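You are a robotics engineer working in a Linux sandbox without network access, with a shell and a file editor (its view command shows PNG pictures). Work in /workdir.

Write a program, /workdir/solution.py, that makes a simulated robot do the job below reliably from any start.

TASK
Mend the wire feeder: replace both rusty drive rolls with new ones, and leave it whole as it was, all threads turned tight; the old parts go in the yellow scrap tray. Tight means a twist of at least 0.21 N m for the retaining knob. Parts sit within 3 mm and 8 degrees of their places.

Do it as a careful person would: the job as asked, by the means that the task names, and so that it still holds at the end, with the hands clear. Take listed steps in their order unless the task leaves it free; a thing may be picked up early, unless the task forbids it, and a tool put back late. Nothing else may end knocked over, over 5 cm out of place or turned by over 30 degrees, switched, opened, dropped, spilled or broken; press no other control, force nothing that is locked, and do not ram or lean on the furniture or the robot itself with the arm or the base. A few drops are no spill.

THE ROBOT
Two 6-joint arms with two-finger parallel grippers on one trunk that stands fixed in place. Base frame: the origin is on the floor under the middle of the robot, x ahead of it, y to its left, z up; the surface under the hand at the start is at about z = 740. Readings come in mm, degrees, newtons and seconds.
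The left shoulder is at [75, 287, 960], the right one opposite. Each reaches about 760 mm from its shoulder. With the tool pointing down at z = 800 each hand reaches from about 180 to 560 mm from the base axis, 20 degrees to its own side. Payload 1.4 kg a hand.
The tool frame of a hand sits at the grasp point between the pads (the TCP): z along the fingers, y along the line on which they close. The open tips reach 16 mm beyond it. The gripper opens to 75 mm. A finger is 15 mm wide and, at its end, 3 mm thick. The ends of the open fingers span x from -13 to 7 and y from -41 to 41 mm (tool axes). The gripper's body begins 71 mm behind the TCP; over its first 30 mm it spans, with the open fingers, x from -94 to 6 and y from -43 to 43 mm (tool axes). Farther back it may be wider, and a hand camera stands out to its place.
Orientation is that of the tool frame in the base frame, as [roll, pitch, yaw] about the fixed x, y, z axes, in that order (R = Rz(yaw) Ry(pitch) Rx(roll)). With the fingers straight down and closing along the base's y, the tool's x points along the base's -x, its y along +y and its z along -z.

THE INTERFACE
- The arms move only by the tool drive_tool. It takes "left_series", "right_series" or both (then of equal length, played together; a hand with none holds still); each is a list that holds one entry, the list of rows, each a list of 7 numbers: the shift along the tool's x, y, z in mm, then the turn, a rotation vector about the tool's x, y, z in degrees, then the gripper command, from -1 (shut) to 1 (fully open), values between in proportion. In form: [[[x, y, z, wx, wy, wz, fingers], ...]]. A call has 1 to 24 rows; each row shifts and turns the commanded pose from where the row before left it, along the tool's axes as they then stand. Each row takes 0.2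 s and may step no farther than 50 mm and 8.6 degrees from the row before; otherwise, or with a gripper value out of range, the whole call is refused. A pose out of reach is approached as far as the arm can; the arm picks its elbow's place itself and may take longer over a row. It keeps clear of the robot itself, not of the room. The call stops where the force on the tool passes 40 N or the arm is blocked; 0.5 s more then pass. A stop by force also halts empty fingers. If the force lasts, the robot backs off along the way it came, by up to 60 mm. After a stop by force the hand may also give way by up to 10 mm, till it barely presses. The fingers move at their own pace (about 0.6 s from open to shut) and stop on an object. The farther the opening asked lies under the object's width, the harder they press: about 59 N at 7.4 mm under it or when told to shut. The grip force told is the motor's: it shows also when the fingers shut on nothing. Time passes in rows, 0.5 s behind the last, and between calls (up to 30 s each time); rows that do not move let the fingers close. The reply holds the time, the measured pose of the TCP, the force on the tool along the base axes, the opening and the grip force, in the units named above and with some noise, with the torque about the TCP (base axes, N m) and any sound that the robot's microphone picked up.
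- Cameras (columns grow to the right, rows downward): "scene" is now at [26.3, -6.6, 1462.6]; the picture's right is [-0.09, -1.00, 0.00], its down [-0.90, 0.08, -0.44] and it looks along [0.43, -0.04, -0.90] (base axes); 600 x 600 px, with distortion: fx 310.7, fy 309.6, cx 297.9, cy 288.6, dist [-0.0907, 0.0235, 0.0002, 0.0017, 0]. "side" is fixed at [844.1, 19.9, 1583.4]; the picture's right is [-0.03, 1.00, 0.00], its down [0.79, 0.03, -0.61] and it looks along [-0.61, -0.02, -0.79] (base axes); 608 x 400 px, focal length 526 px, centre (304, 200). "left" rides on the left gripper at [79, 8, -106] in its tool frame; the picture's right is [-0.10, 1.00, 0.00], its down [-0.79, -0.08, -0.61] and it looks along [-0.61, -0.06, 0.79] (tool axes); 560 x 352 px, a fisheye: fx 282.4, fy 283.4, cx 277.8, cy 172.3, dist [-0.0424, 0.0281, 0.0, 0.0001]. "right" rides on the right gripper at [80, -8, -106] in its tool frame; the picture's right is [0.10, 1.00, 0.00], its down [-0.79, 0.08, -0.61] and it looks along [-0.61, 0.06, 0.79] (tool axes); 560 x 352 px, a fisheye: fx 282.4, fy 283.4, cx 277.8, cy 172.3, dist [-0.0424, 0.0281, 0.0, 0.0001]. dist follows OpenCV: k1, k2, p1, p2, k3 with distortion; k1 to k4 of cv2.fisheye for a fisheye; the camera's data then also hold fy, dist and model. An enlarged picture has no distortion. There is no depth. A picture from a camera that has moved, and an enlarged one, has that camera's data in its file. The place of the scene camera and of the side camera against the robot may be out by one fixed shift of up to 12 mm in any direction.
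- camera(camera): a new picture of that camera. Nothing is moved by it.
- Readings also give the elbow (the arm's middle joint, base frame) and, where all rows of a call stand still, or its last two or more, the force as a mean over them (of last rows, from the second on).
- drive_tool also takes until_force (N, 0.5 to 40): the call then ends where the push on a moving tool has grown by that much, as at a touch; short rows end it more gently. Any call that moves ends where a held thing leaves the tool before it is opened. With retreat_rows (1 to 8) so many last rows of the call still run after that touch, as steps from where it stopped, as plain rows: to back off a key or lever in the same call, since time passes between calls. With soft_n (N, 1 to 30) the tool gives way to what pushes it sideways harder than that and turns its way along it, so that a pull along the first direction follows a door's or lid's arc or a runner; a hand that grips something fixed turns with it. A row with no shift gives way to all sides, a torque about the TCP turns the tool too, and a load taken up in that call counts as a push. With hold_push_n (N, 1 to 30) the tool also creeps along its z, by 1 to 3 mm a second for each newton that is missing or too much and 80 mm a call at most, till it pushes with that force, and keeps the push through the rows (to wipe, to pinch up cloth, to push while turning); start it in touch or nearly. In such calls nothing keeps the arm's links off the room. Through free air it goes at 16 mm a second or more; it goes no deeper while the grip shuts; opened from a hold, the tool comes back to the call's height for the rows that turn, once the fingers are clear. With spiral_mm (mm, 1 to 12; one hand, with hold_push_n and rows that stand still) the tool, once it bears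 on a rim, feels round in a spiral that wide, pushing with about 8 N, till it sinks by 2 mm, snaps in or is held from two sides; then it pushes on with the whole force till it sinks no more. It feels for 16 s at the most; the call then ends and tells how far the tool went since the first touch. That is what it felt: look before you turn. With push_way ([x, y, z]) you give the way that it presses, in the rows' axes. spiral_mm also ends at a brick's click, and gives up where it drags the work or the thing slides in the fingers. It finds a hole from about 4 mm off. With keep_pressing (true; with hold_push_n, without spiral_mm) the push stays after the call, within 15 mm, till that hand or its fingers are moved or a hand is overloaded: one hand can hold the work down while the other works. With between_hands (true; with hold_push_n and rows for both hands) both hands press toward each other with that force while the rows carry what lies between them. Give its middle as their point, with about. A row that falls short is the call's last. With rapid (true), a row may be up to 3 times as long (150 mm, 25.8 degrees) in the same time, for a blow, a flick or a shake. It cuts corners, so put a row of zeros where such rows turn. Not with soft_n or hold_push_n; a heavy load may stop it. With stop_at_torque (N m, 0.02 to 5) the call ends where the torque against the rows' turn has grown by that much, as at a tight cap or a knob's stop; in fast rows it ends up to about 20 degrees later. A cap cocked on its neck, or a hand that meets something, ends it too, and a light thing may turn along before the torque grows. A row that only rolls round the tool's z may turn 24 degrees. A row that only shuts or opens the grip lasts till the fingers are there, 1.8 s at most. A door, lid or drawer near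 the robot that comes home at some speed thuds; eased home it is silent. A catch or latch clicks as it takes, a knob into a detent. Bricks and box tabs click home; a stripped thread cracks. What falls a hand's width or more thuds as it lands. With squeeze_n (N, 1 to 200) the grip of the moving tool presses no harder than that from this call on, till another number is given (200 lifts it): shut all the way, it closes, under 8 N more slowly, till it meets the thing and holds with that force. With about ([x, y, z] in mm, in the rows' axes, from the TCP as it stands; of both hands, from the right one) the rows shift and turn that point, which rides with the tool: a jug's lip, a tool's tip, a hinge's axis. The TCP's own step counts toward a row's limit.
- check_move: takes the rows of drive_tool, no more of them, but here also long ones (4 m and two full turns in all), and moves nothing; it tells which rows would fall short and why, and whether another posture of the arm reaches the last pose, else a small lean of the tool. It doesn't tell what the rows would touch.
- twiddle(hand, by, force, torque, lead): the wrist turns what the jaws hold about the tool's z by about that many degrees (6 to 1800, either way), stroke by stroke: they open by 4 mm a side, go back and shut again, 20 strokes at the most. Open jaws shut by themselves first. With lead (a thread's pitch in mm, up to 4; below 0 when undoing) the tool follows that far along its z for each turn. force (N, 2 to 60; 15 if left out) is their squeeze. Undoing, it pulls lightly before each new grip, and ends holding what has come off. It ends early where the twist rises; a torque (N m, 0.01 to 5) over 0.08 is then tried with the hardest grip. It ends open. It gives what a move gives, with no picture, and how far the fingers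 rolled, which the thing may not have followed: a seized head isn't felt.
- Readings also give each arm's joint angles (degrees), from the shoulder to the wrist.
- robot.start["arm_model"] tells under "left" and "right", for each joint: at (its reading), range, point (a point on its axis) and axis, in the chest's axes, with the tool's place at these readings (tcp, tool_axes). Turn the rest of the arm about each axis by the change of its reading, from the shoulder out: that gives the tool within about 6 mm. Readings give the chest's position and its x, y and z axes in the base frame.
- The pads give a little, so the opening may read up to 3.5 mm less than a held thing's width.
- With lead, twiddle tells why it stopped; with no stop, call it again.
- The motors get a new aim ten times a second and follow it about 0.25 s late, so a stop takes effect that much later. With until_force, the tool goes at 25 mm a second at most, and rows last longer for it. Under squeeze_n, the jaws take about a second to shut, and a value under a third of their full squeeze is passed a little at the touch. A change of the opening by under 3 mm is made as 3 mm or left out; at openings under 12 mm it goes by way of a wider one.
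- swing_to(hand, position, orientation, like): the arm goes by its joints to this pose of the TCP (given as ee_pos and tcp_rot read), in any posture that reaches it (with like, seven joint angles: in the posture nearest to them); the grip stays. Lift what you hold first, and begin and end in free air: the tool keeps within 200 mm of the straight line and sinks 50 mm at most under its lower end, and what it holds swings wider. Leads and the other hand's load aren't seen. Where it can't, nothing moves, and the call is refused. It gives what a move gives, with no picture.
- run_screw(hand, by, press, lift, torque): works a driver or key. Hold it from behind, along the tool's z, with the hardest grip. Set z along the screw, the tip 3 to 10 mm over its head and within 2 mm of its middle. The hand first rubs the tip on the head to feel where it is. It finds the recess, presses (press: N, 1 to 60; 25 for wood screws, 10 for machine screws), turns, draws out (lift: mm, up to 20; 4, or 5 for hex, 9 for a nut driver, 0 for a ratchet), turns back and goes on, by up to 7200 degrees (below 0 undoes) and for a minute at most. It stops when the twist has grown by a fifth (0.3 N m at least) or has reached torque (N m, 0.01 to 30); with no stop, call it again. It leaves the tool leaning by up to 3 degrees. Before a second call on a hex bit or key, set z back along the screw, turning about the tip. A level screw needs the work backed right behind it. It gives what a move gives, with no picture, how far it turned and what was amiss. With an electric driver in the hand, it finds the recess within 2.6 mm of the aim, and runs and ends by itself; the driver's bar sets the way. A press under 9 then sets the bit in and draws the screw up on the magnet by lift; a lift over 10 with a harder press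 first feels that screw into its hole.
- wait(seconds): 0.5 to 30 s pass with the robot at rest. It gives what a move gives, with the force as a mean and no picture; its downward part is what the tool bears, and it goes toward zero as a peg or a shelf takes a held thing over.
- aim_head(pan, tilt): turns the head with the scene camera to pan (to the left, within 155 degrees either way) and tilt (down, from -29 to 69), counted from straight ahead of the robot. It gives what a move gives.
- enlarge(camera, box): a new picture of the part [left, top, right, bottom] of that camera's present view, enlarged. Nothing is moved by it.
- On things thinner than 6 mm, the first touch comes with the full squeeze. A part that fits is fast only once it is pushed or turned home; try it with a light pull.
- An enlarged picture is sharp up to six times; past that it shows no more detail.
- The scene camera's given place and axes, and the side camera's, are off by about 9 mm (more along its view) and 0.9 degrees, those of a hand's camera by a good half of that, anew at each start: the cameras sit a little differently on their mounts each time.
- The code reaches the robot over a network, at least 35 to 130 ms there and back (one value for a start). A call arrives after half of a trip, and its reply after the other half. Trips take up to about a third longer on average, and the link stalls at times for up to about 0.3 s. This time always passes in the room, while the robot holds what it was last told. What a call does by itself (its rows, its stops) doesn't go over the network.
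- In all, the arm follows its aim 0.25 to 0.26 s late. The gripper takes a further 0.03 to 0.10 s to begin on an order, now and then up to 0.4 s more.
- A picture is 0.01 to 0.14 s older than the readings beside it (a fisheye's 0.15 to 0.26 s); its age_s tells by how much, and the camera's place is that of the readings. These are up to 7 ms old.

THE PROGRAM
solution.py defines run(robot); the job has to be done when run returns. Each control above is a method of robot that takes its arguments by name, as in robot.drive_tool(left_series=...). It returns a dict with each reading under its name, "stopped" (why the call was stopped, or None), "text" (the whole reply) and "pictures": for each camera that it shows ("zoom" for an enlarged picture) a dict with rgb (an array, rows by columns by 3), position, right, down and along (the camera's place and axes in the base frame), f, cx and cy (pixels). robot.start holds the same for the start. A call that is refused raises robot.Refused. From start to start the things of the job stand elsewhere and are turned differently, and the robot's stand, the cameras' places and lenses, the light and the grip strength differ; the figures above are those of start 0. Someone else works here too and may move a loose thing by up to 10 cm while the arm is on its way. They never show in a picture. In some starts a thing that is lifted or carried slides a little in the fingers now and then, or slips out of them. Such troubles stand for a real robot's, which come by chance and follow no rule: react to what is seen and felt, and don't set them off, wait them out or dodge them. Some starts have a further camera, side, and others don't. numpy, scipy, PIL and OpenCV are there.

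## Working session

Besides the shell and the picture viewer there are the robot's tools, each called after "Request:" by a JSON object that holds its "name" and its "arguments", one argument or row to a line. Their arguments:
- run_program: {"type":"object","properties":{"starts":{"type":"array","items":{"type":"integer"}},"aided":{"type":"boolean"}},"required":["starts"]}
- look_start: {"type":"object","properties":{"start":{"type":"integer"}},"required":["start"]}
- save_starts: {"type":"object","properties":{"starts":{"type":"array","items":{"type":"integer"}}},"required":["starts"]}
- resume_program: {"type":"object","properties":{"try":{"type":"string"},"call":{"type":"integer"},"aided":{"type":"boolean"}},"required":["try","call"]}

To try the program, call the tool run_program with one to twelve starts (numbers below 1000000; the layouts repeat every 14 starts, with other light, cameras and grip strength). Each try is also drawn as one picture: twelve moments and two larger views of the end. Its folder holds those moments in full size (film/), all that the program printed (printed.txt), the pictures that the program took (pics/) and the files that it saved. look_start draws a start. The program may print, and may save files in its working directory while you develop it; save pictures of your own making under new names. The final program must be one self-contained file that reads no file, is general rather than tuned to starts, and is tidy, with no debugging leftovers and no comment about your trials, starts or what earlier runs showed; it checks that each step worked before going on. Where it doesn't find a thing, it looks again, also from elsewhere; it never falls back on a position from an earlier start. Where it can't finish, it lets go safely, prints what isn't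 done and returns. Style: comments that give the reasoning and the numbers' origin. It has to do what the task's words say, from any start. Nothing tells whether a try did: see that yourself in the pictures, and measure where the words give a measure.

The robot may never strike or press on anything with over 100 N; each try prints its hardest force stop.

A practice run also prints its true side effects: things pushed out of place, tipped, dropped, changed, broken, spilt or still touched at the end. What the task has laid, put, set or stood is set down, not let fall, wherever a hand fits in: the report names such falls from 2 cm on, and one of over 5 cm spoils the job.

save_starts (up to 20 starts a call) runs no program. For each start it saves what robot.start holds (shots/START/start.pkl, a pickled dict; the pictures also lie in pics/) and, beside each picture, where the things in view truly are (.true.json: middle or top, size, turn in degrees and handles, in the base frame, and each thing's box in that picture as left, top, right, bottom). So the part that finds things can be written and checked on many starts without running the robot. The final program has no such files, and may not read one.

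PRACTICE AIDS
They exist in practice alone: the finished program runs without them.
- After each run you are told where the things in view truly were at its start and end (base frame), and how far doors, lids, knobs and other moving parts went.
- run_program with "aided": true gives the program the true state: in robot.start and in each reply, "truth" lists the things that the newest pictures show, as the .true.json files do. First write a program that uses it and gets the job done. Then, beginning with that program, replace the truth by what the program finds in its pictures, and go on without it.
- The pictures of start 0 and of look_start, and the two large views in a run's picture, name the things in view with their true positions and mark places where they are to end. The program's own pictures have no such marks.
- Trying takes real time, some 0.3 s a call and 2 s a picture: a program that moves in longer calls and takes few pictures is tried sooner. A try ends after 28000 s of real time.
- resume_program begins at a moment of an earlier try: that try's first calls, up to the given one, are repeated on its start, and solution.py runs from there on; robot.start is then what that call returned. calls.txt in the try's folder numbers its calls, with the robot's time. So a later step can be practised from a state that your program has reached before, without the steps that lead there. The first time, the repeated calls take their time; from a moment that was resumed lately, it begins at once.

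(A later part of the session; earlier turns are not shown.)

```bash
cd /workdir && cat src/30_vision.py
```

```text
# ---------------------------------------------------------------- pictures

SURE = 0.5      # a part that is there has 0.6 to 0.9 of its edges matched, anything else a third
LEVEL = 10.0    # a part that seems to lean by less stands upright


def camera_pose(picture):
    return squared([picture['right'], picture['down'], picture['along']], picture['position'])


def project(lens, Q):
    """The pixels of points given in a camera's axes, through that camera's lens."""
    xy = Q[..., :2] / np.maximum(Q[..., 2:], 1e-3)
    if 'dist' in lens:
        k, r2 = lens['dist'], np.minimum((xy ** 2).sum(-1, keepdims=True), 1e4) + 1e-12
        if lens.get('model') == 'fisheye':
            a = np.arctan(np.sqrt(r2))
            xy = xy * a * (1 + a ** 2 * (k[0] + a ** 2 * (k[1] + a ** 2 * (k[2] + a ** 2 * k[3])))) / np.sqrt(r2)
        else:
            xy = (xy * (1 + r2 * (k[0] + r2 * (k[1] + r2 * k[4])) + 2 * (xy @ [k[3], k[2]])[..., None])
                  + r2 * [k[3], k[2]])
    # Pixel centres lie at whole numbers in OpenCV, at halves in the camera's data.
    return xy * [lens['f'], lens.get('fy', lens['f'])] + [lens['cx'] - 0.5, lens['cy'] - 0.5]


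def sample(image, pixels, how=cv2.INTER_LINEAR):
    if not pixels.size:
        return np.zeros(pixels.shape[:2] + image.shape[2:], image.dtype)
    pixels = np.clip(pixels, -1e4, 1e4).astype(np.float32)
    return cv2.remap(image, pixels[..., 0], pixels[..., 1], how, borderMode=cv2.BORDER_REPLICATE)


def tints(rgb):
    """Red less green and green less blue, as shares of the light; shadows hardly change them."""
    return -np.diff(rgb, axis=-1) / (rgb.sum(-1, keepdims=True) + 30)


class View:
    """A picture, with the place of its camera and of whatever blocks its sight."""

    def __init__(self, picture, place, blockers=()):
        self.lens, self.place = picture, place
        self.rgb = np.ascontiguousarray(picture['rgb'])
        self.smooth = cv2.GaussianBlur(self.rgb.astype(np.float32), (0, 0), 0.8)
        self.even = 60 * np.log(self.smooth + 25)       # edges on black count as much as those on grey
        self.size = np.array(self.rgb.shape[1::-1])
        self.blocked = np.zeros(self.rgb.shape[:2], np.uint8)
        for corners in blockers:
            cv2.fillConvexPoly(self.blocked, cv2.convexHull(self.fixed(corners)), 1, shift=3)

    def pixels(self, Q):
        return project(self.lens, Q)

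    def fixed(self, Q):
        """Pixels in eighths, as OpenCV's drawing takes them."""
        return np.clip(self.pixels(Q) * 8, -1e6, 1e6).round().astype(np.int32)

    def clear(self, pixels):
        """Which of these pixels are in the picture and not blocked."""
        column, row = np.moveaxis(np.clip(pixels.round(), 0, self.size - 1).astype(int), -1, 0)
        return (self.blocked[row, column] == 0) & (pixels > 4).all(-1) & (pixels < self.size - 5).all(-1)

    def in_sight(self, edges):
        use = self.clear(edges[1])
        return [column[use] for column in edges]

    def warmth(self, points):
        """How much redder than blue the picture mostly is at these points."""
        pixels = self.pixels(apply(inv(self.place), points))
        return np.median(tints(sample(self.smooth, pixels[None])).sum(-1))

    def edge_maps(self, slack):
        """For each of eight directions: how surely an edge across it lies within slack pixels."""
        dx, dy = (cv2.Sobel(self.even, -1, *order, scale=1 / 8) for order in ((1, 0), (0, 1)))
        angle = 0.5 * np.arctan2(2 * (dx * dy).sum(2), (dx * dx - dy * dy).sum(2))
        strength = np.clip(np.sqrt((dx * dx + dy * dy).sum(2)) / 2.5 - 0.4, 0, 1)
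        disc = cv2.getStructuringElement(cv2.MORPH_ELLIPSE, (2 * slack + 1,) * 2)
        maps = np.array([cv2.blur(cv2.dilate(strength * np.clip(
            1.8 - abs(wrap(angle * 8 / np.pi - way, 8)) * 1.5, 0, 1), disc), (slack | 1,) * 2) for way in range(8)])
        # What can't be seen speaks neither for a pose nor against it.
        maps[:, self.blocked > 0] = maps[:, [0, -1]] = maps[:, :, [0, -1]] = 0.3
        return maps

    def across(self, T, points, along):
        """The pixels of edge points at pose T (in the camera's axes), and the unit normals there."""
        pixels = self.pixels(apply(T, points))
        d = self.pixels(apply(T, points + 0.1 * along)) - pixels
        return pixels, d[:, ::-1] * [-1, 1] / np.maximum(norm(d, axis=1), 1e-9)[:, None]

    def paint(self, T, prisms):
        """The skin that each pixel should show; low and far prisms are painted first."""
        skins, eye = np.zeros_like(self.blocked), inv(T)[:3, 3]
        for outline, bottom, top, skin in sorted(prisms, key=lambda p: (p[2], -norm(p[0].mean(0) - eye[:2]))):
            low, high = (self.fixed(apply(T, raised(outline, z))) for z in (bottom, top))
            for wall in np.stack([low, np.roll(low, -1, 0), np.roll(high, -1, 0), high], 1):
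                cv2.fillConvexPoly(skins, wall, skin, shift=3)
            cv2.fillPoly(skins, [high], skin, shift=3)
        return skins


def slopes(image, pixels, normals, reach):
    """The image's slope along each normal, every half pixel out to reach either way."""
    s = np.arange(-reach - 1.5, reach + 1.6, 0.5)
    lines = pixels[:, None] + s[:, None] * normals[:, None]
    aside = normals[:, None, ::-1] * [1.5, -1.5]
    values = sum(sample(image, lines + k * aside) for k in (-1, 0, 1)) / 3
    return (values[:, 4:] - values[:, :-4]) / 2


def peaks(strength, least):
    """Where each row of slopes peaks, in pixels from its middle, and whether it is a real edge."""
    s = (np.arange(strength.shape[1]) - strength.shape[1] // 2) / 2
    i, j = 1 + (strength * (1 - 0.3 * (s / s[-1]) ** 2))[:, 1:-1].argmax(1), np.arange(len(strength))
    a, b, c = strength[j, i - 1], strength[j, i], strength[j, i + 1]
    found = (b > least) & (b > np.maximum(a, c) - 0.12 * least)
    return s[i] + 0.25 * np.clip((c - a) / np.maximum(2 * b - a - c, 1e-9), -2, 2), found


def fit(view, shape, T, reaches, doubt):
    """Moves a shape's pose T, in the camera's axes, till its edges lie on the picture's.

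    Edges are sought ever nearer by reaches (pixels). The pose is taken to be out by about
    doubt, along and about its own axes. Returns it with the share of the edge points
    that are within a pixel.
    """
    prior, stiffness = T, 1 / np.square(doubt)
    for reach in reaches:
        points, targets, normals, found = shape.match(view, T, reach)
        if found.sum() < 20:
            return T, 0.0
        scale = max(reach / 2.5, 0.7)
        for _ in range(3):
            Q = apply(T, points)
            miss = ((targets - view.pixels(Q)) * normals).sum(1)
            G = view.lens['f'] / Q[:, 2:] * np.c_[normals, -(normals * Q[:, :2]).sum(1) / Q[:, 2]] @ T[:3, :3]
            J = np.c_[G, np.radians(np.cross(points, G))]
            weight = found / (1 + (miss / scale) ** 2) ** 2 / scale ** 2      # strays count for little
            step = np.linalg.solve(J.T @ (weight[:, None] * J) + np.diag(stiffness),
                                   J.T @ (weight * miss) + stiffness * gap(np.eye(4), inv(T) @ prior))
            T = T @ pose(rot(step[3:]), step[:3])
    return T, float(np.mean(found & (abs(miss) < 1)))


def search(view, shape, guesses, shifts, step, doubt, tries=5):
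    """The best pose of a shape among all guesses, each moved by all shifts (step mm apart).

    A quick score, how much edge of the right direction lies near the shape's edge points,
    picks a few unlike poses; the one that then fits best is returned, with its share.
    Poses are in the frame that the view's place is in.
    """
    to_camera = inv(view.place)
    shifts = shifts @ to_camera[:3, :3].T
    guesses = [to_camera @ T for T in guesses]
    slack = int(np.ceil(0.6 * step * view.lens['f'] / norm(apply(guesses[0], shape.points.mean(0)))))
    maps = view.edge_maps(slack)
    scores = np.zeros((len(guesses), len(shifts)))
    for i, T in enumerate(guesses):
        points, _, normals = shape.edges(view, T)[:3]
        if len(points):
            k = np.linspace(0, len(points) - 1, 120).astype(int)
            way = np.round(np.arctan2(normals[k, 1], normals[k, 0]) * 8 / np.pi).astype(int) % 8
            pixels = view.pixels(apply(T, points[k]) + shifts[:, None])
            column, row = np.clip(pixels.round(), 0, view.size - 1).astype(int).transpose(2, 0, 1)
            scores[i] = maps[way, row, column].mean(1)
    results = []
    for _ in range(tries):
        i, j = np.unravel_index(scores.argmax(), scores.shape)
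        reaches = np.geomspace(max(1.5 * slack, 3), 2, 5).round()
        results.append(fit(view, shape, shift(*shifts[j]) @ guesses[i], reaches, doubt))
        alike = np.array([norm(gap(guesses[i], T)) < 8 for T in guesses])
        scores[np.ix_(alike, norm(shifts - shifts[j], axis=1) < 2.2 * step)] = -1
    T, share = max(results, key=lambda result: result[1])
    # Like edges side by side, as on a roll's grooves, can hold a fit one groove off.
    for hop in np.vstack([np.eye(3), -np.eye(3)]) * 2 * step if 0.25 < share < 0.8 else ():
        results.append(fit(view, shape, shift(*hop) @ T, reaches, doubt))
    T, share = max(results, key=lambda result: result[1])
    return view.place @ T, share


def locate(view, part, point, span, orientations, doubt):
    """The search for a part within span mm of a point."""
    step = max(0.8, span / 14)
    shifts = lattice(steps(span, step), steps(span, step), steps(min(span, 8), 3 * step))
    return search(view, part, [shift(*point) @ R for R in orientations], shifts, step, doubt)


class Eye:
    """A camera. Its place, like all that it finds, is in the feeder's frame."""

    def __init__(self, robot, name):
        self.robot, self.name, self.lens = robot, name, robot.start['pictures'][name]
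        self.cast = 0.0     # the warmth of grey things in its pictures

    def blockers(self):
        """Convex blocks, in the camera's axes, that are in its way."""
        return []

    def enlarge(self, point, size):
        """An enlarged picture, size raw pixels wide, around a point in the camera's axes."""
        # The enlargement is square, as wide as its box; a flat box lets it come nearer the edge.
        half = np.array([size / 2, size / 8])
        middle = np.clip(project(self.lens, np.array(point, float)), half, self.lens['rgb'].shape[1::-1] - half)
        box = [int(round(v)) for v in (*(middle - half), *(middle + half))]
        return self.robot.enlarge(camera=self.name, box=box)['pictures']['zoom']

    def look(self, point=None, radius=None, blockers=()):
        """The whole picture, or an enlargement that holds a ball around a point."""
        if point is None:
            picture = self.robot.camera(camera=self.name)['pictures'][self.name]
        else:
            point = apply(inv(self.place), point)
            picture = self.enlarge(point, np.clip(2 * radius / norm(point) * self.lens['f'], 95, 280))
        return View(picture, self.place, [*self.blockers(), *blockers])

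    def screens(self, point):
        """The feeder's body as a blocker, if the camera looks from over it at a point beside it."""
        low, high = BODY_OUTLINE.min(0), BODY_OUTLINE.max(0)
        beside, eye = (np.r_[low - p[:2], p[:2] - high] for p in (point, self.place[:3, 3]))
        block = apply(inv(self.place), lattice(*np.linspace(low, high, 12).T, (0, 56)))
        block = block[block[:, 2] > 30]
        return [block] if beside.max() > 0 > eye[beside.argmax()] and len(block) else []

    def close_up(self, point, radius):
        return self.look(point, radius + 10, self.screens(point))

    def find(self, part, near, span):
        """The pose of a part that lies about as near has it, to within span mm; or None."""
        tilt = 1 if lean(near) < LEVEL else 8
        turns = [pose(near[:3, :3]) @ spin(turn) for turn in steps(part.period / 2, 7.5)]
        view = self.close_up(near[:3, 3], part.radius + span)
        T, share = locate(view, part, near[:3, 3], span, turns, (5, 5, 5, tilt, tilt, 10))
        return T if share > SURE else None
```

```bash
cd /workdir && cat src/35_table.py
```

```text
# ---------------------------------------------------------------- the table from above

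CELL = 2.0
XS, YS = steps(400, CELL), steps(700, CELL)


def cells(points):
    """The map's rows and columns at these places."""
    index = np.round((points[..., :2] - [XS[0], YS[0]]) / CELL)
    return np.clip(index, 0, [len(XS) - 1, len(YS) - 1]).astype(np.int32)


def disc(radius):
    return cv2.getStructuringElement(cv2.MORPH_ELLIPSE, (2 * int(round(radius / CELL)) + 1,) * 2)


class Map:
    """A picture redrawn from straight above, as if all in it lay at the height z.
    What lies behind the prisms counts as not seen."""

    def __init__(self, view, z, prisms=()):
        Q = apply(inv(view.place), lattice(XS, YS, [z])).reshape(len(XS), len(YS), 3)
        pixels = view.pixels(Q)
        self.z, self.rgb = z, sample(view.smooth, pixels)
        hidden = cv2.dilate(sample(view.paint(inv(view.place), prisms), pixels, cv2.INTER_NEAREST), disc(4)) > 0
        self.seen = view.clear(pixels) & (Q[..., 2] > 0.3 * norm(Q, axis=2)) & ~hidden
        tint = tints(self.rgb)
        self.red, self.yellow = tint[..., 0] > 0.24, tint[..., 1] > 0.18
        # The cameras' casts differ, so the table's colour is taken from the picture itself.
        around = self.seen & ~self.yellow & (abs(XS[:, None]) < 150) & (abs(YS) < 450)
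        table = np.median(tint[around], axis=0) if around.any() else np.zeros(2)
        self.odd = (norm(tint - table, axis=2) > 0.045) & ~self.yellow
        # Whatever is wider than any part: the leaflet, the floor.
        self.bulk = cv2.morphologyEx(np.uint8(self.odd & ~hidden), cv2.MORPH_OPEN, disc(32)) > 0

    def spots(self, mask, size, on, off, least, unseen=0.4):
        """The poses, best first, where mask is set on one band and not on another, if given.

        The bands are in mm outside the outline of a circle (size is its radius) or of a
        rectangle (size is its two sides). What isn't seen counts with the share unseen.
        """
        mask = np.where(self.seen, mask, unseen).astype(np.float32)
        is_round = np.isscalar(size)
        side = steps((size if is_round else norm(size) / 2) + 35, CELL)
        turns, scores = [0] if is_round else np.arange(-90, 90, 3), []
        for turn in turns:
            uv = abs(apply(spin(-turn), lattice(side, side))[:, :2]).reshape(len(side), len(side), 2)
            outside = norm(uv, axis=2) - size if is_round else (uv - np.array(size) / 2).max(2)
            bands = [(outside >= low) & (outside <= high) for low, high in filter(None, (on, off))]
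            scores.append(cv2.filter2D(mask, -1, sum(sign * band / band.sum() for sign, band in zip((1, -1), bands))))
        best, poses = np.max(scores, axis=0), []
        while best.max() > least and len(poses) < 20:
            i, j = np.unravel_index(best.argmax(), best.shape)
            turn = turns[np.argmax([score[i, j] for score in scores])]
            poses.append(shift(XS[i], YS[j], self.z) @ spin(turn))
            cv2.circle(best, (int(j), int(i)), int(1.5 * np.max(size) / CELL), 0, -1)
        return poses


# ---------------------------------------------------------------- what a hand may run into

def finger_points(opening):
    sections = np.vstack([np.linspace(a, b, 6) for a, b in zip(FINGER, FINGER[1:])])
    return np.array([(x, sign * (opening / 2 + y), z) for z, back, front, thick in sections
                     for x in np.linspace(back, front, 8) for y in (0, thick) for sign in (1, -1)])


# In tool axes: the gripper's body as the task gives it, the wrist, and the camera on its stalk.
BODY = np.vstack([lattice(np.linspace(-94, 6, 8), np.linspace(-43, 43, 7), (-71, -105)),
                  lattice((-90, -50, -10), (-40, 0, 40), (-150, -220)),
                  lattice((72, 100), (-22, 0, 22), (-98, -128))])


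class Obstacles:
    """The heights of everything on the table, grown by a margin; a hand that
    is free at a pose is also free all the way up from it."""

    def __init__(self, prisms, wall, margin):
        heights = wall * np.float32(LEAFLET_TOP)
        for outline, _, top, _ in sorted(prisms, key=lambda prism: prism[2]):
            cv2.fillPoly(heights, [cells(outline)[:, ::-1].copy()], float(top))
        self.margin = margin
        self.near, self.far = cv2.dilate(heights, disc(margin)), cv2.dilate(heights, disc(margin + 8))

    def free(self, T, fingers):
        tips, body = apply(T, fingers), apply(T, BODY)
        return ((tips[:, 2] > self.near[tuple(cells(tips).T)] - 0.5).all()
                and (body[:, 2] > self.far[tuple(cells(body).T)] + self.margin + 6).all())
```

```bash
cd /workdir && cat src/40_arm.py src/45_hand.py
```

```text
# ---------------------------------------------------------------- the arms

# The tool's height on long ways: a held knob then passes 18 mm over a fitted one.
TRAVEL_Z = 145.0


class Chain:
    """One arm's kinematics, from the model that the robot gives at the start."""

    JOINTS = [0, 1, 3, 4, 5, 6]     # the third of the seven readings never moves

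    def __init__(self, start, side):
        model, chest = start['arm_model'][side], np.array(start['chest position'])
        self.at, limits, points, axes = (
            np.array(model[key], float)[self.JOINTS] for key in ('at', 'range', 'point', 'axis'))
        self.points = points + chest
        self.axes = axes / norm(axes, axis=1)[:, None]
        self.low, self.high = limits.T
        self.tool = squared(model['tool_axes'], model['tcp'] + chest)
        # The elbow's reading with the arm stretched out. Near it the joints have to
        # race for a small move of the tool, and overshoot, so it is never sent there.
        upper, lower = np.diff(self.points[1:4, ::2], axis=0)
        self.straight = self.at[2] - np.degrees(np.arccos(upper @ lower / norm(upper) / norm(lower)))
        self.low[2] = self.straight + 14

    def forward(self, q):
        """The tool's pose, and how it changes per degree of each joint."""
        R, p, axes, points = np.eye(3), np.zeros(3), [], []
        for axis, point, angle in zip(self.axes, self.points, q - self.at):
            axes.append(R @ axis)
            points.append(R @ point + p)
            R = R @ rot(axis * angle)
            p = points[-1] - R @ point
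        T = pose(R, p) @ self.tool
        return T, np.c_[np.radians(np.cross(axes, T[:3, 3] - points)), axes].T

    def inverse(self, T, q, low=-np.inf, high=np.inf):
        """The joints for pose T, near q. Where a joint is at low or high, the
        position is kept and the orientation gives way."""
        q, weight = np.array(q, float), np.array([1, 1, 1, .3, .3, .3])
        for _ in range(40):
            F, J = self.forward(q)
            J, miss = J * weight[:, None], gap(F, T) * weight
            step = np.linalg.solve(J.T @ J + 1e-4 * np.eye(6), J.T @ miss)
            ended = ((q <= low) & (step < 0)) | ((q >= high) & (step > 0))
            if ended.any():
                J[:, ended] = 0
                step = np.linalg.solve(J.T @ J + 1e-4 * np.eye(6), J.T @ miss)
            size = abs(step).max()
            q = np.clip(q + step * min(1, 20 / max(size, 1e-9)), low, high)
            if size < 0.01:
                break
        return q

    def seed(self, T):
        """Joints to start the search from: the arm faces the pose, half
        stretched, and the last joint makes up the yaw."""
        x, y = T[:2, 3] - self.points[0, :2]
        bearing = np.degrees(np.arctan2(y, x))
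        yaw = np.degrees(np.arctan2(-T[0, 1], T[1, 1]))
        first, last = self.axes[0] @ UP, -self.axes[5] @ self.tool[:3, 2]     # the arms are mirrored
        return np.clip([first * bearing, 40, 90, 50, 90, last * wrap(yaw - bearing)], self.low, self.high)


class Arm:
    """An arm that is told where its tool is truly to go.

    The joints read up to some degrees wrong. Each look at the feeder tells where
    the hand truly is, and a Kalman filter puts that down to six joint offsets
    and a shift of the arm's foot, so that it carries over to other postures.
    """

    # A joint rests this many degrees short of its command (measured by
    # reversing each joint in small steps).
    STICTION = np.array([.22, .65, .35, .2, .28, .28])

    def __init__(self, robot, side):
        self.robot, self.side = robot, side
        self.chain = Chain(robot.start, side)
        self.base = shift(z=-TABLE_Z)   # the robot's base in the feeder's frame, once that is found
        self.errors = np.zeros(9)
        self.doubt = np.diag([1.0, 1, 1, 2, 2, 2, 12, 12, 5]) ** 2
        self.rest = np.zeros(6)         # what the latest look left unexplained
        self.opening = 75.0             # as commanded
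        self.take(robot.start)
        self.command = self.reading

    def take(self, reply):
        def value(name):
            return np.array(reply[f'{self.side}_{name}'], float)
        roll, pitch, yaw = value('tcp_rot')
        self.reading = pose(rot((0, 0, yaw)) @ rot((0, pitch, 0)) @ rot((roll, 0, 0)), value('ee_pos'))
        self.q = self.chain.inverse(self.reading, value('joint angles')[Chain.JOINTS])
        self.told = {key: value(name).tolist() for key, name in (
            ('position', 'ee_pos'), ('orientation', 'tcp_rot'), ('like', 'joint angles'))}
        self.force, self.torque = value('ft_force'), value('ft_torque')
        self.width = float(value('width'))

    def modelled(self, q):
        return shift(*self.errors[6:]) @ self.base @ self.chain.forward(q + self.errors[:6])[0]

    def placed(self, q):
        """Where the tool truly is when the joints read q."""
        return nudged(self.modelled(q), self.rest)

    @property
    def now(self):
        return self.placed(self.q)

    def learn(self, T):
        """Takes in that the tool has been seen to be at T."""
        self.doubt += np.diag([.05] * 6 + [.3] * 3) ** 2
        J = self.chain.forward(self.q + self.errors[:6])[1]
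        H = np.c_[np.kron(np.eye(2), self.base[:3, :3]) @ J, np.eye(6)[:, :3]]
        gain = self.doubt @ H.T @ inv(H @ self.doubt @ H.T + np.diag([.8] * 3 + [.25] * 3) ** 2)
        self.errors += gain @ gap(self.modelled(self.q), T)
        self.doubt -= gain @ H @ self.doubt
        self.rest = gap(self.modelled(self.q), T)

    def joints(self, T, near=None):
        """The readings at which the tool is truly at T, or as near as it gets."""
        chain, offsets = self.chain, self.errors[:6]
        T = inv(self.base) @ shift(*-self.errors[6:]) @ nudged(T, -self.rest)
        q = chain.seed(T) if near is None else near
        # 2 degrees are kept from each end, for the friction lead.
        return chain.inverse(T, q + offsets, chain.low + offsets + 2, chain.high + offsets - 2) - offsets

    def reaches(self, T, bend=0, slack=0.5):
        """Whether the tool gets to T with the elbow still bent by so many degrees."""
        if norm(T[:3, 3] - apply(self.base, self.chain.points[1])) > 700:
            return False
        q = self.joints(T)
        return q[2] + self.errors[2] > self.chain.straight + bend and abs(gap(self.placed(q), T)).max() < slack

    def send(self, steps, **options):
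        """Plays (joints, opening) pairs as rows; None for the joints stands still."""
        for first in range(0, len(steps), 24):
            rows = []
            for q, self.opening in steps[first:first + 24]:
                row = np.zeros(6)
                if q is not None:
                    # The robot rounds a row to 0.1; unless that is followed
                    # here, its command and ours drift apart.
                    D = inv(self.command) @ self.chain.forward(q)[0]
                    row = np.r_[D[:3, 3], rotvec(D[:3, :3])].round(1)
                    self.command = self.command @ pose(rot(row[3:]), row[:3])
                rows.append([*row.tolist(), float(np.clip(self.opening / 37.5 - 1, -1, 1))])
            reply = self.robot.drive_tool(**{self.side + '_series': [rows]}, **options)
            self.take(reply)
            if reply['stopped']:
                self.command = self.reading
                raise Setback(f'the {self.side} hand was stopped: {reply["stopped"]}')
            if 'out of reach' in reply['text']:
                self.give_up('fell short of a row')

    def give_up(self, why):
        """Rows are steps from the robot's command, which isn't known once some have
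        been left out. A swing to where the tool already is makes it known again."""
        self.command = self.reading
        with suppress(self.robot.Refused):
            self.take(self.robot.swing_to(hand=self.side, **self.told))
        raise Setback(f'the {self.side} hand {why}')

    def rows(self, way, pace, turn, lead=True):
        """Joint commands through the joint positions of way, at most pace mm
        and turn degrees apart, each ahead by the friction it will meet."""
        out, last, ahead = [], self.chain.inverse(self.command, self.q), np.zeros(6)
        before = self.q
        for q in way:
            if lead:
                ahead = np.clip(ahead + (q - before) / 0.3, -1, 1)
            goal, before = q + ahead * self.STICTION, q
            poses = [self.chain.forward(last + (goal - last) * t)[0] for t in np.linspace(0, 1, 7)]
            gaps = np.array([gap(A, B) for A, B in zip(poses, poses[1:])])
            n = int(6 * max(norm(gaps[:, :3], axis=1).max() / pace, norm(gaps[:, 3:], axis=1).max() / turn)) + 1
            out += [last + (goal - last) * (i + 1) / n for i in range(n)]
            last = goal
        return out

    def through(self, poses, q=None):
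        way = [self.q if q is None else q]
        for T in poses:
            way.append(self.joints(T, way[-1]))
        return way[1:]

    def move(self, T, pace=30, opening=None):
        """A straight move, for short ways."""
        self.play(self.rows(self.through(line(self.now, T)), pace, 8) + [None], opening)

    def travel(self, T, opening=None, rooms=()):
        """A long way: up to the travel height, across, and down to T. The way across
        is straight, or bowed as far as it takes to be free in one of the rooms."""
        A, B = (shift(z=max(0, TRAVEL_Z - P[2, 3])) @ P for P in (self.now, T))
        up = self.through(line(self.now, A))
        down = self.through([T] + line(T, B), self.joints(T))[::-1]
        step, turn = gap(A, B)[:3], down[0] - up[-1]
        shares = np.linspace(0, 1, int(max(norm(step) / 30, abs(turn).max() / 15)) + 2)[1:-1]

        def across(bow):
            for share in shares:
                # The wrist goes evenly from one posture to the other, so it stays in its range.
                P = self.placed(up[-1] + share * turn)
                place = shift(*(A[:3, 3] + share * step + np.sin(np.pi * share) * np.array(bow)))
                yield place @ spin(self.bearing(place) - self.bearing(P)) @ pose(P[:3, :3])

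        fingers = finger_points(opening or self.width)
        bows = [(x, 0, z) for z in (0, 50) for x in (0, -40, 40, -80, -120)]
        # 12 mm lower, for the arm's sag and what the fingers hold.
        free = (bow for room in rooms for bow in bows if all(room.free(shift(z=-12) @ P, fingers) for P in across(bow)))
        bow = next(free, None) if rooms else bows[0]
        if bow is None:
            raise Setback(f'the {self.side} hand has no free way')
        self.play(self.rows(up + self.through(across(bow), up[-1]) + down, 35, 8) + [None] * 3, opening)
        if norm(gap(self.now, T)[:3]) > 20:
            self.give_up('was held up on its way')

    def station(self, x, y, z, yaw):
        """A pose in the robot's base frame, given for the left arm and mirrored for the right."""
        sign = 1 if self.side == 'left' else -1
        return self.base @ shift(x, sign * y, z) @ aim(sign * yaw, 0)

    def bearing(self, T):
        """The yaw at which the wrist is midway in its range at this place."""
        x, y = T[:2, 3] - apply(self.base, self.chain.points[0])[:2]
        return np.degrees(np.arctan2(y, x))

    def play(self, rows, opening=None, **options):
        opening = self.opening if opening is None else opening
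        self.send([(q, opening) for q in rows], **options)

    def grip(self, opening):
        self.play([None, None], opening)

    def relax(self):
        """Sends the arm to where it is, which takes off whatever it presses with."""
        self.play(self.rows([self.q], 30, 8, lead=False) + [None])

    def settle(self, T, within=0.5, height=1.0):
        """Creeps to T against the joints' friction; a joint that hasn't
        budged gets a little more each time."""
        more = np.zeros(6)
        for _ in range(8):
            miss = gap(self.now, T)
            if norm(miss[:2]) < within and abs(miss[2]) < height and norm(miss[3:]) < 1:
                return True
            before, step = self.q, self.joints(T, self.q) - self.q
            way = np.sign(step) * (abs(step) > 0.06)
            more = np.where(more * way > 0, more, 0)
            self.play(self.rows([before + step + 0.85 * way * self.STICTION + more], 30, 8, lead=False))
            more = np.where(abs(self.q - before) < 0.05, more + 0.1 * way, 0)
        return False


OPEN = 12.0         # how much wider than a part the fingers go round it
HOVER = 35.0        # how far above its place a hand stops to look at a part


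class FingerOutline:
    """The fingers' outlines in pictures at several openings, in the hand camera's given axes."""

    def __init__(self, views, to_camera):
        self.views, self.to_camera = views, to_camera

    def match(self, _, T, reach):
        counts = (16, 10, 6, 2, 16, 16)
        k = np.repeat(np.arange(len(counts)), counts)
        shares = np.concatenate([(np.arange(n) + 0.5) / n * 0.8 + 0.1 for n in counts])
        sides = np.diff(FINGER_EDGE, axis=0)[k]
        columns = []
        for view, opening in self.views:
            for sign in (1, -1):
                points = (FINGER_EDGE[k] + shares[:, None] * sides + [0, opening / 2, 0]) * [1, sign, 1]
                points = apply(self.to_camera, points)
                along = -sign * sides * [1, sign, 1] @ self.to_camera[:3, :3].T / 30
                points, pixels, normals = view.in_sight((points, *view.across(T, points, along)))
                offset, found = peaks(slopes(view.smooth, pixels, normals, reach)[..., 1], 2.5)
                columns.append((points, pixels + offset[:, None] * normals, normals, found))
        return [np.concatenate(column) for column in zip(*columns)]


def finger_blocks(opening):
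    """The corners of convex blocks, in tool axes, that hold the fingers with a little to spare."""
    sections = FINGER + (2, -3, 3, 2.5)
    return [np.array([(x, sign * (opening / 2 + y), z) for z, *xs, thick in pair for x in xs for y in (-1.5, thick)])
            for sign in (1, -1) for pair in zip(sections, sections[1:])]


class Hand(Arm, Eye):
    """An arm with its camera, and the thing that it holds."""

    def __init__(self, robot, side):
        Arm.__init__(self, robot, side)
        Eye.__init__(self, robot, side)
        self.mount = inv(self.reading) @ camera_pose(self.lens)
        self.held = None
        self.grasp = None       # the tool's pose in the held thing's axes, as planned
        self.load = None        # the held thing's pose in tool axes, as seen

    @property
    def place(self):
        return self.now @ self.mount

    def blockers(self):
        blocks = finger_blocks(self.width)
        if self.held:
            blocks.append(apply(self.load, self.held.part.hull * 1.15))
        return [apply(inv(self.mount), block) for block in blocks]

    def calibrate(self):
        """Finds how the camera sits on its mount, from the fingers at two openings."""
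        views = []
        for opening in (68, 36):
            self.play([None] * 3, opening)
            views.append((View(self.enlarge((0, 0.14, 1), 200), None), self.width))
        # The task gives about 5 mm and 0.5 degrees, more along the view.
        T, share = fit(views[0][0], FingerOutline(views, inv(self.mount)), np.eye(4),
                       (45, 40, 30, 20, 15, 10, 8, 6, 4, 3, 2, 2), (4, 4, 7, .35, .35, .35))
        if share > 0.75:
            self.mount = self.mount @ inv(T)
        return share > 0.75

    def fix(self, feeder, span=0):
        """Finds the hand's true pose from a look at the feeder; it may be span mm out."""
        view = self.look((0, np.clip(self.now[1, 3], -SHAFT_Y, SHAFT_Y), 65), 130)
        T, share = fit(view, feeder, inv(view.place), (8, 6, 4, 3, 2, 2), (20, 20, 20, 5, 5, 5))
        seen = view.place @ T
        if share < 0.7 or span:
            span = max(span, 12)
            guesses = [spin(yaw) for yaw in steps(span / 5, 2)]
            shifts = lattice(steps(span, 3), steps(span, 3), steps(span / 2, 6))
            seen, share = search(view, feeder, guesses, shifts, 4, (20, 20, 20, 5, 5, 5))
        if share > 0.6:
            self.learn(inv(seen) @ self.now)
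            self.cast = view.warmth(apply(seen, PLATE_POINTS))
        return share > 0.6

    def measure(self):
        """Finds how the held thing sits. Between the pads it can slide, and turn about
        the closing axis and about its own."""
        part = self.held.part
        view = View(self.look(apply(self.now, self.load[:3, 3]), part.radius + 14).lens, self.mount)
        for span, pitch, step in ((4, 5, 0.7), (14, 45, 1.2)):
            turns = steps(part.period / 2 if part.flats is None else 0, 7.5)
            guesses = [nudged(self.load @ spin(turn), np.array([0, 0, 0, 0, angle, 0]))
                       for angle in steps(pitch, 5) for turn in turns]
            T, share = search(view, part, guesses, lattice(x=steps(span, step), z=steps(span, step)),
                              step, (3, 3, 3, 3, 3, 10))
            if share > 0.5:
                self.load = T
                return True
        return False

    @property
    def carried(self):
        """The held thing's pose."""
        return self.now @ self.load

    def tool_for(self, T):
        """The tool's pose that puts the held thing at T."""
        return T @ inv(self.load)

    def clasp(self, thing, T):
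        """Shuts on a thing that stands at T, with the full squeeze."""
        self.held, self.load = thing, inv(self.now) @ T
        self.grip(thing.part.width - 8)
        self.check()

    def swivel(self, K, grasp, start, end, heights=(0, 0), opening=None, turn=25):
        """Sets the fingers, and takes a grasp round the axis of K from one angle and height to another."""
        shares = np.linspace(0, 1, int(np.ceil(abs(end - start) / (0.91 * turn))) + 1)[1:]
        way = self.through([K @ shift(z=np.interp(share, (0, 1), heights)) @ spin(start + (end - start) * share) @ grasp
                            for share in shares])
        first = [] if opening in (None, self.opening) else [None]
        self.play(first + self.rows(way, 100, turn), opening, rapid=True)

    def holds(self):
        """Fingers that have closed further than the thing is wide have lost it."""
        return abs(self.width - self.held.part.width) < 3.5

    def check(self):
        if not self.holds():
            raise Setback(f'the {self.held.name} is not in the {self.side} hand')

    def release(self):
        """Takes the push off, opens and rises clear."""
        thing, T = self.held, self.now
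        self.relax()
        self.grip(thing.part.width + OPEN)
        self.held, thing.carried = None, False
        self.move(shift(z=HOVER) @ T, 15)
```

```bash
cd /workdir && cat src/50_bench.py
```

```text
# ---------------------------------------------------------------- what stands where

def seat(side, z):
    """A place on the left (1) or right (-1) shaft. At this heading a roll fits the hexagon."""
    return shift(0, side * SHAFT_Y, z)


def off_shaft(T):
    return norm([T[0, 3], abs(T[1, 3]) - SHAFT_Y])


def shaft_at(T):
    """The shaft that a pose is on, or 0."""
    return int(np.sign(T[1, 3])) if T is not None and off_shaft(T) < 5 and lean(T) < LEVEL else 0


def over_feeder(T):
    return (T[:2, 3] > BODY_OUTLINE.min(0)).all() and (T[:2, 3] < BODY_OUTLINE.max(0)).all()


class Thing:
    """A knob (DARK), a rusty roll (RUST) or a new one (STEEL). It has no pose
    while it is carried, or while its place isn't known."""

    def __init__(self, skin, T=None):
        self.skin, self.pose = skin, T
        self.part = KNOB if skin == DARK else ROLL
        self.name = {DARK: 'knob', RUST: 'rusty roll', STEEL: 'new roll'}[skin]
        self.carried = self.tight = False

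    def prism(self):
        x, y, z = self.pose[:3, 3]
        if self.skin == RUST and lean(self.pose) < LEVEL:
            return circle(x, y, 19.9), z - 5.5, z + 5.5, RUST
        corners = apply(self.pose, self.part.hull)
        return cv2.convexHull(np.float32(corners[:, :2]))[:, 0], corners[:, 2].min(), corners[:, 2].max() + 1, PLAIN


class Bench:
    """What is known of the table: the feeder's frame, the parts, the tray and the leaflet."""

    def __init__(self, robot):
        self.robot, self.head = robot, Eye(robot, 'scene')
        self.base = self.tray = self.at_first = self.changes = None
        self.wall = np.zeros((len(XS), len(YS)), bool)
        self.things = [Thing(skin, T) for side in (1, -1) for skin, T in (
            (RUST, seat(side, ROLL_SEAT)), (DARK, seat(side, KNOB_SEAT)), (STEEL, None))]

    def standing(self, but=None):
        return [thing for thing in self.things if thing.pose is not None and thing is not but]

    def missing(self):
        return [thing for thing in self.things if thing.pose is None and not thing.carried]

    def fitted(self, part, side):
        return next((thing for thing in self.things if thing.part is part and shaft_at(thing.pose) == side), None)

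    def loose(self, skin):
        return [thing for thing in self.things if thing.skin == skin and not shaft_at(thing.pose)]

    def fallen(self, thing):
        """Whether a thing is tipped, hangs on a shaft or is in the way of one. Scrap may lie as it likes."""
        T = thing.pose
        if shaft_at(T):
            return thing.part is ROLL and T[2, 3] > ROLL_SEAT + 5
        if thing.skin == RUST and self.in_tray(T):
            return False
        return lean(T) > LEVEL or off_shaft(T) < thing.part.radius + ROLL.radius + 5

    def feeder(self):
        return Fixture(feeder_prisms() + [thing.prism() for thing in self.standing() if over_feeder(thing.pose)], 2.5)

    def find_feeder(self):
        """Finds the feeder by its red rim, then by its edges, and so the places of the
        scene camera and the robot in its frame."""
        frame = shift(-400, 0, -TABLE_Z)    # centres the map on the arms' range
        for pan, tilt in ((0, 62), (0, 50), (25, 58), (-25, 58)):
            self.robot.aim_head(pan=pan, tilt=tilt)
            picture = self.robot.camera(camera='scene')['pictures']['scene']
            self.head.place = frame @ camera_pose(picture)
            top = Map(View(picture, self.head.place), 52)
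            for rim in top.spots(top.red, (163, 244), (-9, 0), (-35, -22), 0.3)[:3]:
                # The rim looks the same turned round; its middle is 20.5 mm behind the shafts.
                guesses = [rim @ spin(way + turn) @ shift(-20.5, 0, -52) for way in (0, 180) for turn in (-3, 0, 3)]
                T, share = search(self.head.look(rim[:3, 3], 165), self.feeder(), guesses,
                                  lattice(steps(18, 3), steps(18, 3), steps(30, 15)), 3, (20, 20, 20, .7, .7, 5))
                if share > 0.6:
                    self.head.place = inv(T) @ self.head.place
                    self.base = inv(shift(*T[:2, 3]) @ spin(heading(T))) @ frame
                    view = self.feeder_view()
                    self.at_first, self.head.cast = Map(view, 70).rgb, view.warmth(PLATE_POINTS)
                    return
        raise Setback('the feeder is not to be seen')

    def feeder_view(self):
        return self.head.look((20, 0, PLATE_TOP), 150)

    def find_tray(self, view):
        top = Map(view, TRAY_RIM / 2)
        found = top.spots(top.yellow, TRAY_SIZE, (-25, 0), (10, 22), 0.45)
        return shift(z=-TRAY_RIM / 2) @ found[0] if found else None

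    def find_wall(self, view):
        """All that is big and not in front of the shafts, but for the feeder, counts as the leaflet."""
        return Map(view, 0, feeder_prisms()).bulk & (XS[:, None] > 0)

    def table_spots(self, view):
        """Places beside the feeder where something small is not of the table's colour."""
        top = Map(view, 10, feeder_prisms())
        spots = top.spots(top.odd, 16, (-16, 0), (11, 17), 0.2, unseen=0.2)
        # The table's front edge is 215 mm from the shafts.
        return [T for T in spots if not top.bulk[tuple(cells(T[:3, 3]))] and T[0, 3] > -200 and abs(T[1, 3]) < 600]

    def feeder_spots(self):
        """Places on the feeder that don't look as they did at first."""
        top = Map(self.feeder_view(), 70)
        changed = norm(np.log((top.rgb + 25) / (self.at_first + 25)), axis=2) > 0.15
        return [T for T in top.spots(changed, 13, (-13, 0), None, 0.25, unseen=0) if over_feeder(T)]

    def resting(self, part, T):
        """A seen pose, put right by what is known of how things lie."""
        if part is ROLL and lean(T) > 90:
            T = T @ tipped(0, 180)
        if lean(T) < LEVEL:
            T = upright(T)
        if over_feeder(T):
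            return T
        return shift(z=TRAY_FLOOR * self.in_tray(T) - apply(T, part.hull)[:, 2].min()) @ T

    def find_parts(self, eye, spots):
        """Looks closely at each spot for a missing part, however it may lie."""
        for spot in spots:
            parts = [part for part in (ROLL, KNOB) if any(thing.part is part for thing in self.missing())
                     and not self.known(part, spot)]
            if not parts:
                continue
            view = eye.close_up(spot[:3, 3], ROLL.radius + 14)
            part, T, share = max(((part, *locate(view, part, spot[:3, 3], 14, family, (10, 10, 10, 8, 8, 12)))
                                  for part in parts for family in part.postures()), key=lambda result: result[2])
            # Rust is warmer than grey by 0.17, new steel not at all.
            rusty = view.warmth(apply(T, raised(circle(0, 0, 15), 0))) > eye.cast + 0.1
            skin = DARK if part is KNOB else RUST if rusty else STEEL
            thing = next((thing for thing in self.missing() if thing.skin == skin), None)
            if thing and share > SURE and not self.known(part, T):
                thing.pose = self.resting(part, T)

    def known(self, part, T):
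        return any(thing.part is part and norm(gap(T, thing.pose)[:2]) < 15 for thing in self.standing())

    def survey(self):
        """Takes stock with the scene camera, while the arms are out of its way. Loose
        things may have been moved, so what isn't on the feeder is looked for anew."""
        view = self.head.look()
        self.tray, self.wall = self.find_tray(view), self.find_wall(view)
        for thing in self.standing():
            if not over_feeder(thing.pose):
                thing.pose = None
        self.find_parts(self.head, self.table_spots(view))
        if self.missing():
            self.changes = self.feeder_spots()
            self.find_parts(self.head, self.changes)

    def in_tray(self, T):
        return (T is not None and self.tray is not None
                and (abs((inv(self.tray) @ T)[:2, 3]) < np.array(TRAY_SIZE) / 2 - 10).all())

    def obstacles(self, but, margin):
        prisms = feeder_prisms() + [thing.prism() for thing in self.standing(but)]
        # The robot's own platform, as measured in the side camera's pictures.
        prisms.append((apply(self.base, raised(rect(-200, 152, -410, 410), 0))[:, :2], 0, 920 - TABLE_Z, PLAIN))
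        if self.tray is not None:
            a, b = np.array(TRAY_SIZE) / 2
            for wall in (rect(-a, a, b - 4, b), rect(-a, a, -b, 4 - b), rect(a - 4, a, -b, b), rect(-a, 4 - a, -b, b)):
                prisms.append((apply(self.tray, raised(wall, 0))[:, :2], 0, TRAY_RIM, PLAIN))
        return Obstacles(prisms, self.wall, margin)

    def vacant(self, places, thing):
        """Those places where the thing would touch no other."""
        return [T for T in places if all(norm(gap(T, other.pose)[:2]) > thing.part.radius + other.part.radius + 4
                                         for other in self.standing(thing))]

    def tray_places(self, roll):
        if self.tray is None:
            raise Setback('the tray is not to be seen')
        return self.vacant([self.tray @ shift(x, y, TRAY_FLOOR + ROLL.half)
                            for y in (0, 18, -18) for x in (30, -30, 0)], roll)

    def plate_places(self, knob, side):
        """The plate's two bare front corners, where a knob is out of the way but at hand."""
        return self.vacant([shift(-33, s * 72, PLATE_TOP + KNOB.half) for s in (side, -side)], knob)

    def table_places(self, thing):
        """Bare places on the table, those in front of the feeder first."""
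        points = lattice(steps(160, 40), steps(280, 40), [thing.part.half])
        points = points[self.obstacles(thing, 40).near[tuple(cells(points).T)] == 0]
        places = [shift(*p) for p in sorted(points, key=lambda p: norm(p[:2] - (-110, 0)))]
        return [T for T in places if not self.in_tray(T)]


# ---------------------------------------------------------------- choosing a grasp

class Plan:
    """A hand and a grasp that take a thing from where it is to one of some goals.

    Tilt 10 comes first: there the last joint stands upright, and turns the tool by
    itself. More tilt reaches further; less keeps the camera off the robot's platform.
    A knob on its stud also needs room to be turned by sweep either way.
    """

    TILTS = (10, 15, 5, 20, 0, 25, 30, -10, -20)

    def __init__(self, bench, hands, thing, goals):
        self.thing, part = thing, thing.part
        if thing.carried:
            choices = [(hand, [hand.grasp]) for hand in hands if hand.held is thing]
        else:
            hands = sorted(hands, key=lambda hand: sum(
                norm(T[:2, 3] - apply(hand.base, hand.chain.points[0])[:2]) for T in (thing.pose, *goals[:1])))
            turns = np.arange(0, part.period, 15) if part.flats is None else [part.flats]
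            choices = [(hand, [part.grasp(turn, tilt) for turn in turns]) for tilt in self.TILTS for hand in hands]
        self.fingers = finger_points(part.width + OPEN)
        for margin, self.sweep, self.bend in ((4, 90, 35), (4, 45, 35), (2, 45, 35), (2, 45, 22)):
            self.room = bench.obstacles(thing, margin)
            for self.hand, grasps in choices:
                options = []
                for self.grasp in grasps:
                    start, strain = (None, 0) if thing.carried else self.stance([upright(thing.pose)])
                    if strain is not None:
                        goal, more = self.stance(goals)
                        if goal is not None:
                            options.append((strain + more, start, goal, self.grasp))
                if options:
                    _, self.start, self.goal, self.grasp = min(options, key=lambda option: option[0])
                    return
        raise OutOfReach(f'no hand can bring the {thing.name} to its place')

    def stance(self, places):
        """The first place at which the grasp is free and in reach, turned in the
        part's symmetry so as to twist the wrist least; and that twist."""
        hand, part = self.hand, self.thing.part
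        for T in places:
            sweep = steps(self.sweep, 15) if part is KNOB and shaft_at(T) else [0]
            twists = wrap(np.arange(0, 360, part.period) + heading(T @ self.grasp @ spin(90)) - 90 - hand.bearing(T))
            for k in np.argsort(abs(twists)):
                P = T @ spin(k * part.period)
                tools = [P @ spin(angle) @ self.grasp for angle in sweep]
                if (abs(twists[k]) + sweep[-1] < 115 and all(self.room.free(tool, self.fingers) for tool in tools)
                        and all(hand.reaches(tool, self.bend) and hand.reaches(shift(z=22) @ tool, slack=2.5)
                                for tool in tools[::3])):
                    return P, abs(twists[k])
        return None, None



class Rescue:
    """A hand and a grasp for a thing that has fallen, and the tilt at which to put it down.

    The fingers close along the level line across the thing's axis, so that tilting the
    tool turns it toward upright; the last 15 degrees it tips by itself. Where there is
    no room for that, it is first taken to a bare place as it lies.
    """

    # Beyond these, the gripper's body or its camera comes down on the table.
    LOWEST, HIGHEST = -35, 40

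    def __init__(self, bench, hands, thing):
        self.thing, self.start, part = thing, thing.pose, thing.part
        slant, way = lean(self.start), np.degrees(np.arctan2(*self.start[1::-1, 2]))
        if LEVEL < slant < 180 - LEVEL:
            ways = [(way, 1), (way + 180, -1)]
        else:
            ways = [(heading(self.start) + 22.5 + turn, sign) for turn in range(0, 360, 45) for sign in (1, -1)]
        tilts = sorted(range(self.LOWEST, self.HIGHEST + 1, 5), key=abs)
        fingers = finger_points(part.width + OPEN)
        for turn, margin in product((min(slant, self.HIGHEST - self.LOWEST), 0), (4, 2)):
            self.room = bench.obstacles(thing, margin)
            for tilt, lift, self.hand, (yaw, sign) in product(tilts, (0, 1.5, 3), hands, ways):
                tool = shift(*self.start[:3, 3] + lift * UP) @ aim(yaw, tilt) @ shift(*-part.pad)
                self.grasp, self.tilt = inv(self.start) @ tool, tilt + sign * turn
                if (self.LOWEST <= self.tilt <= self.HIGHEST and abs(wrap(yaw - self.hand.bearing(tool))) < 105
                        and self.room.free(tool, fingers) and self.hand.reaches(tool, 30)
                        and self.hand.reaches(shift(z=22) @ tool, slack=2.5)):
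                    return
        raise OutOfReach(f'no hand can get at the {thing.name}')
```

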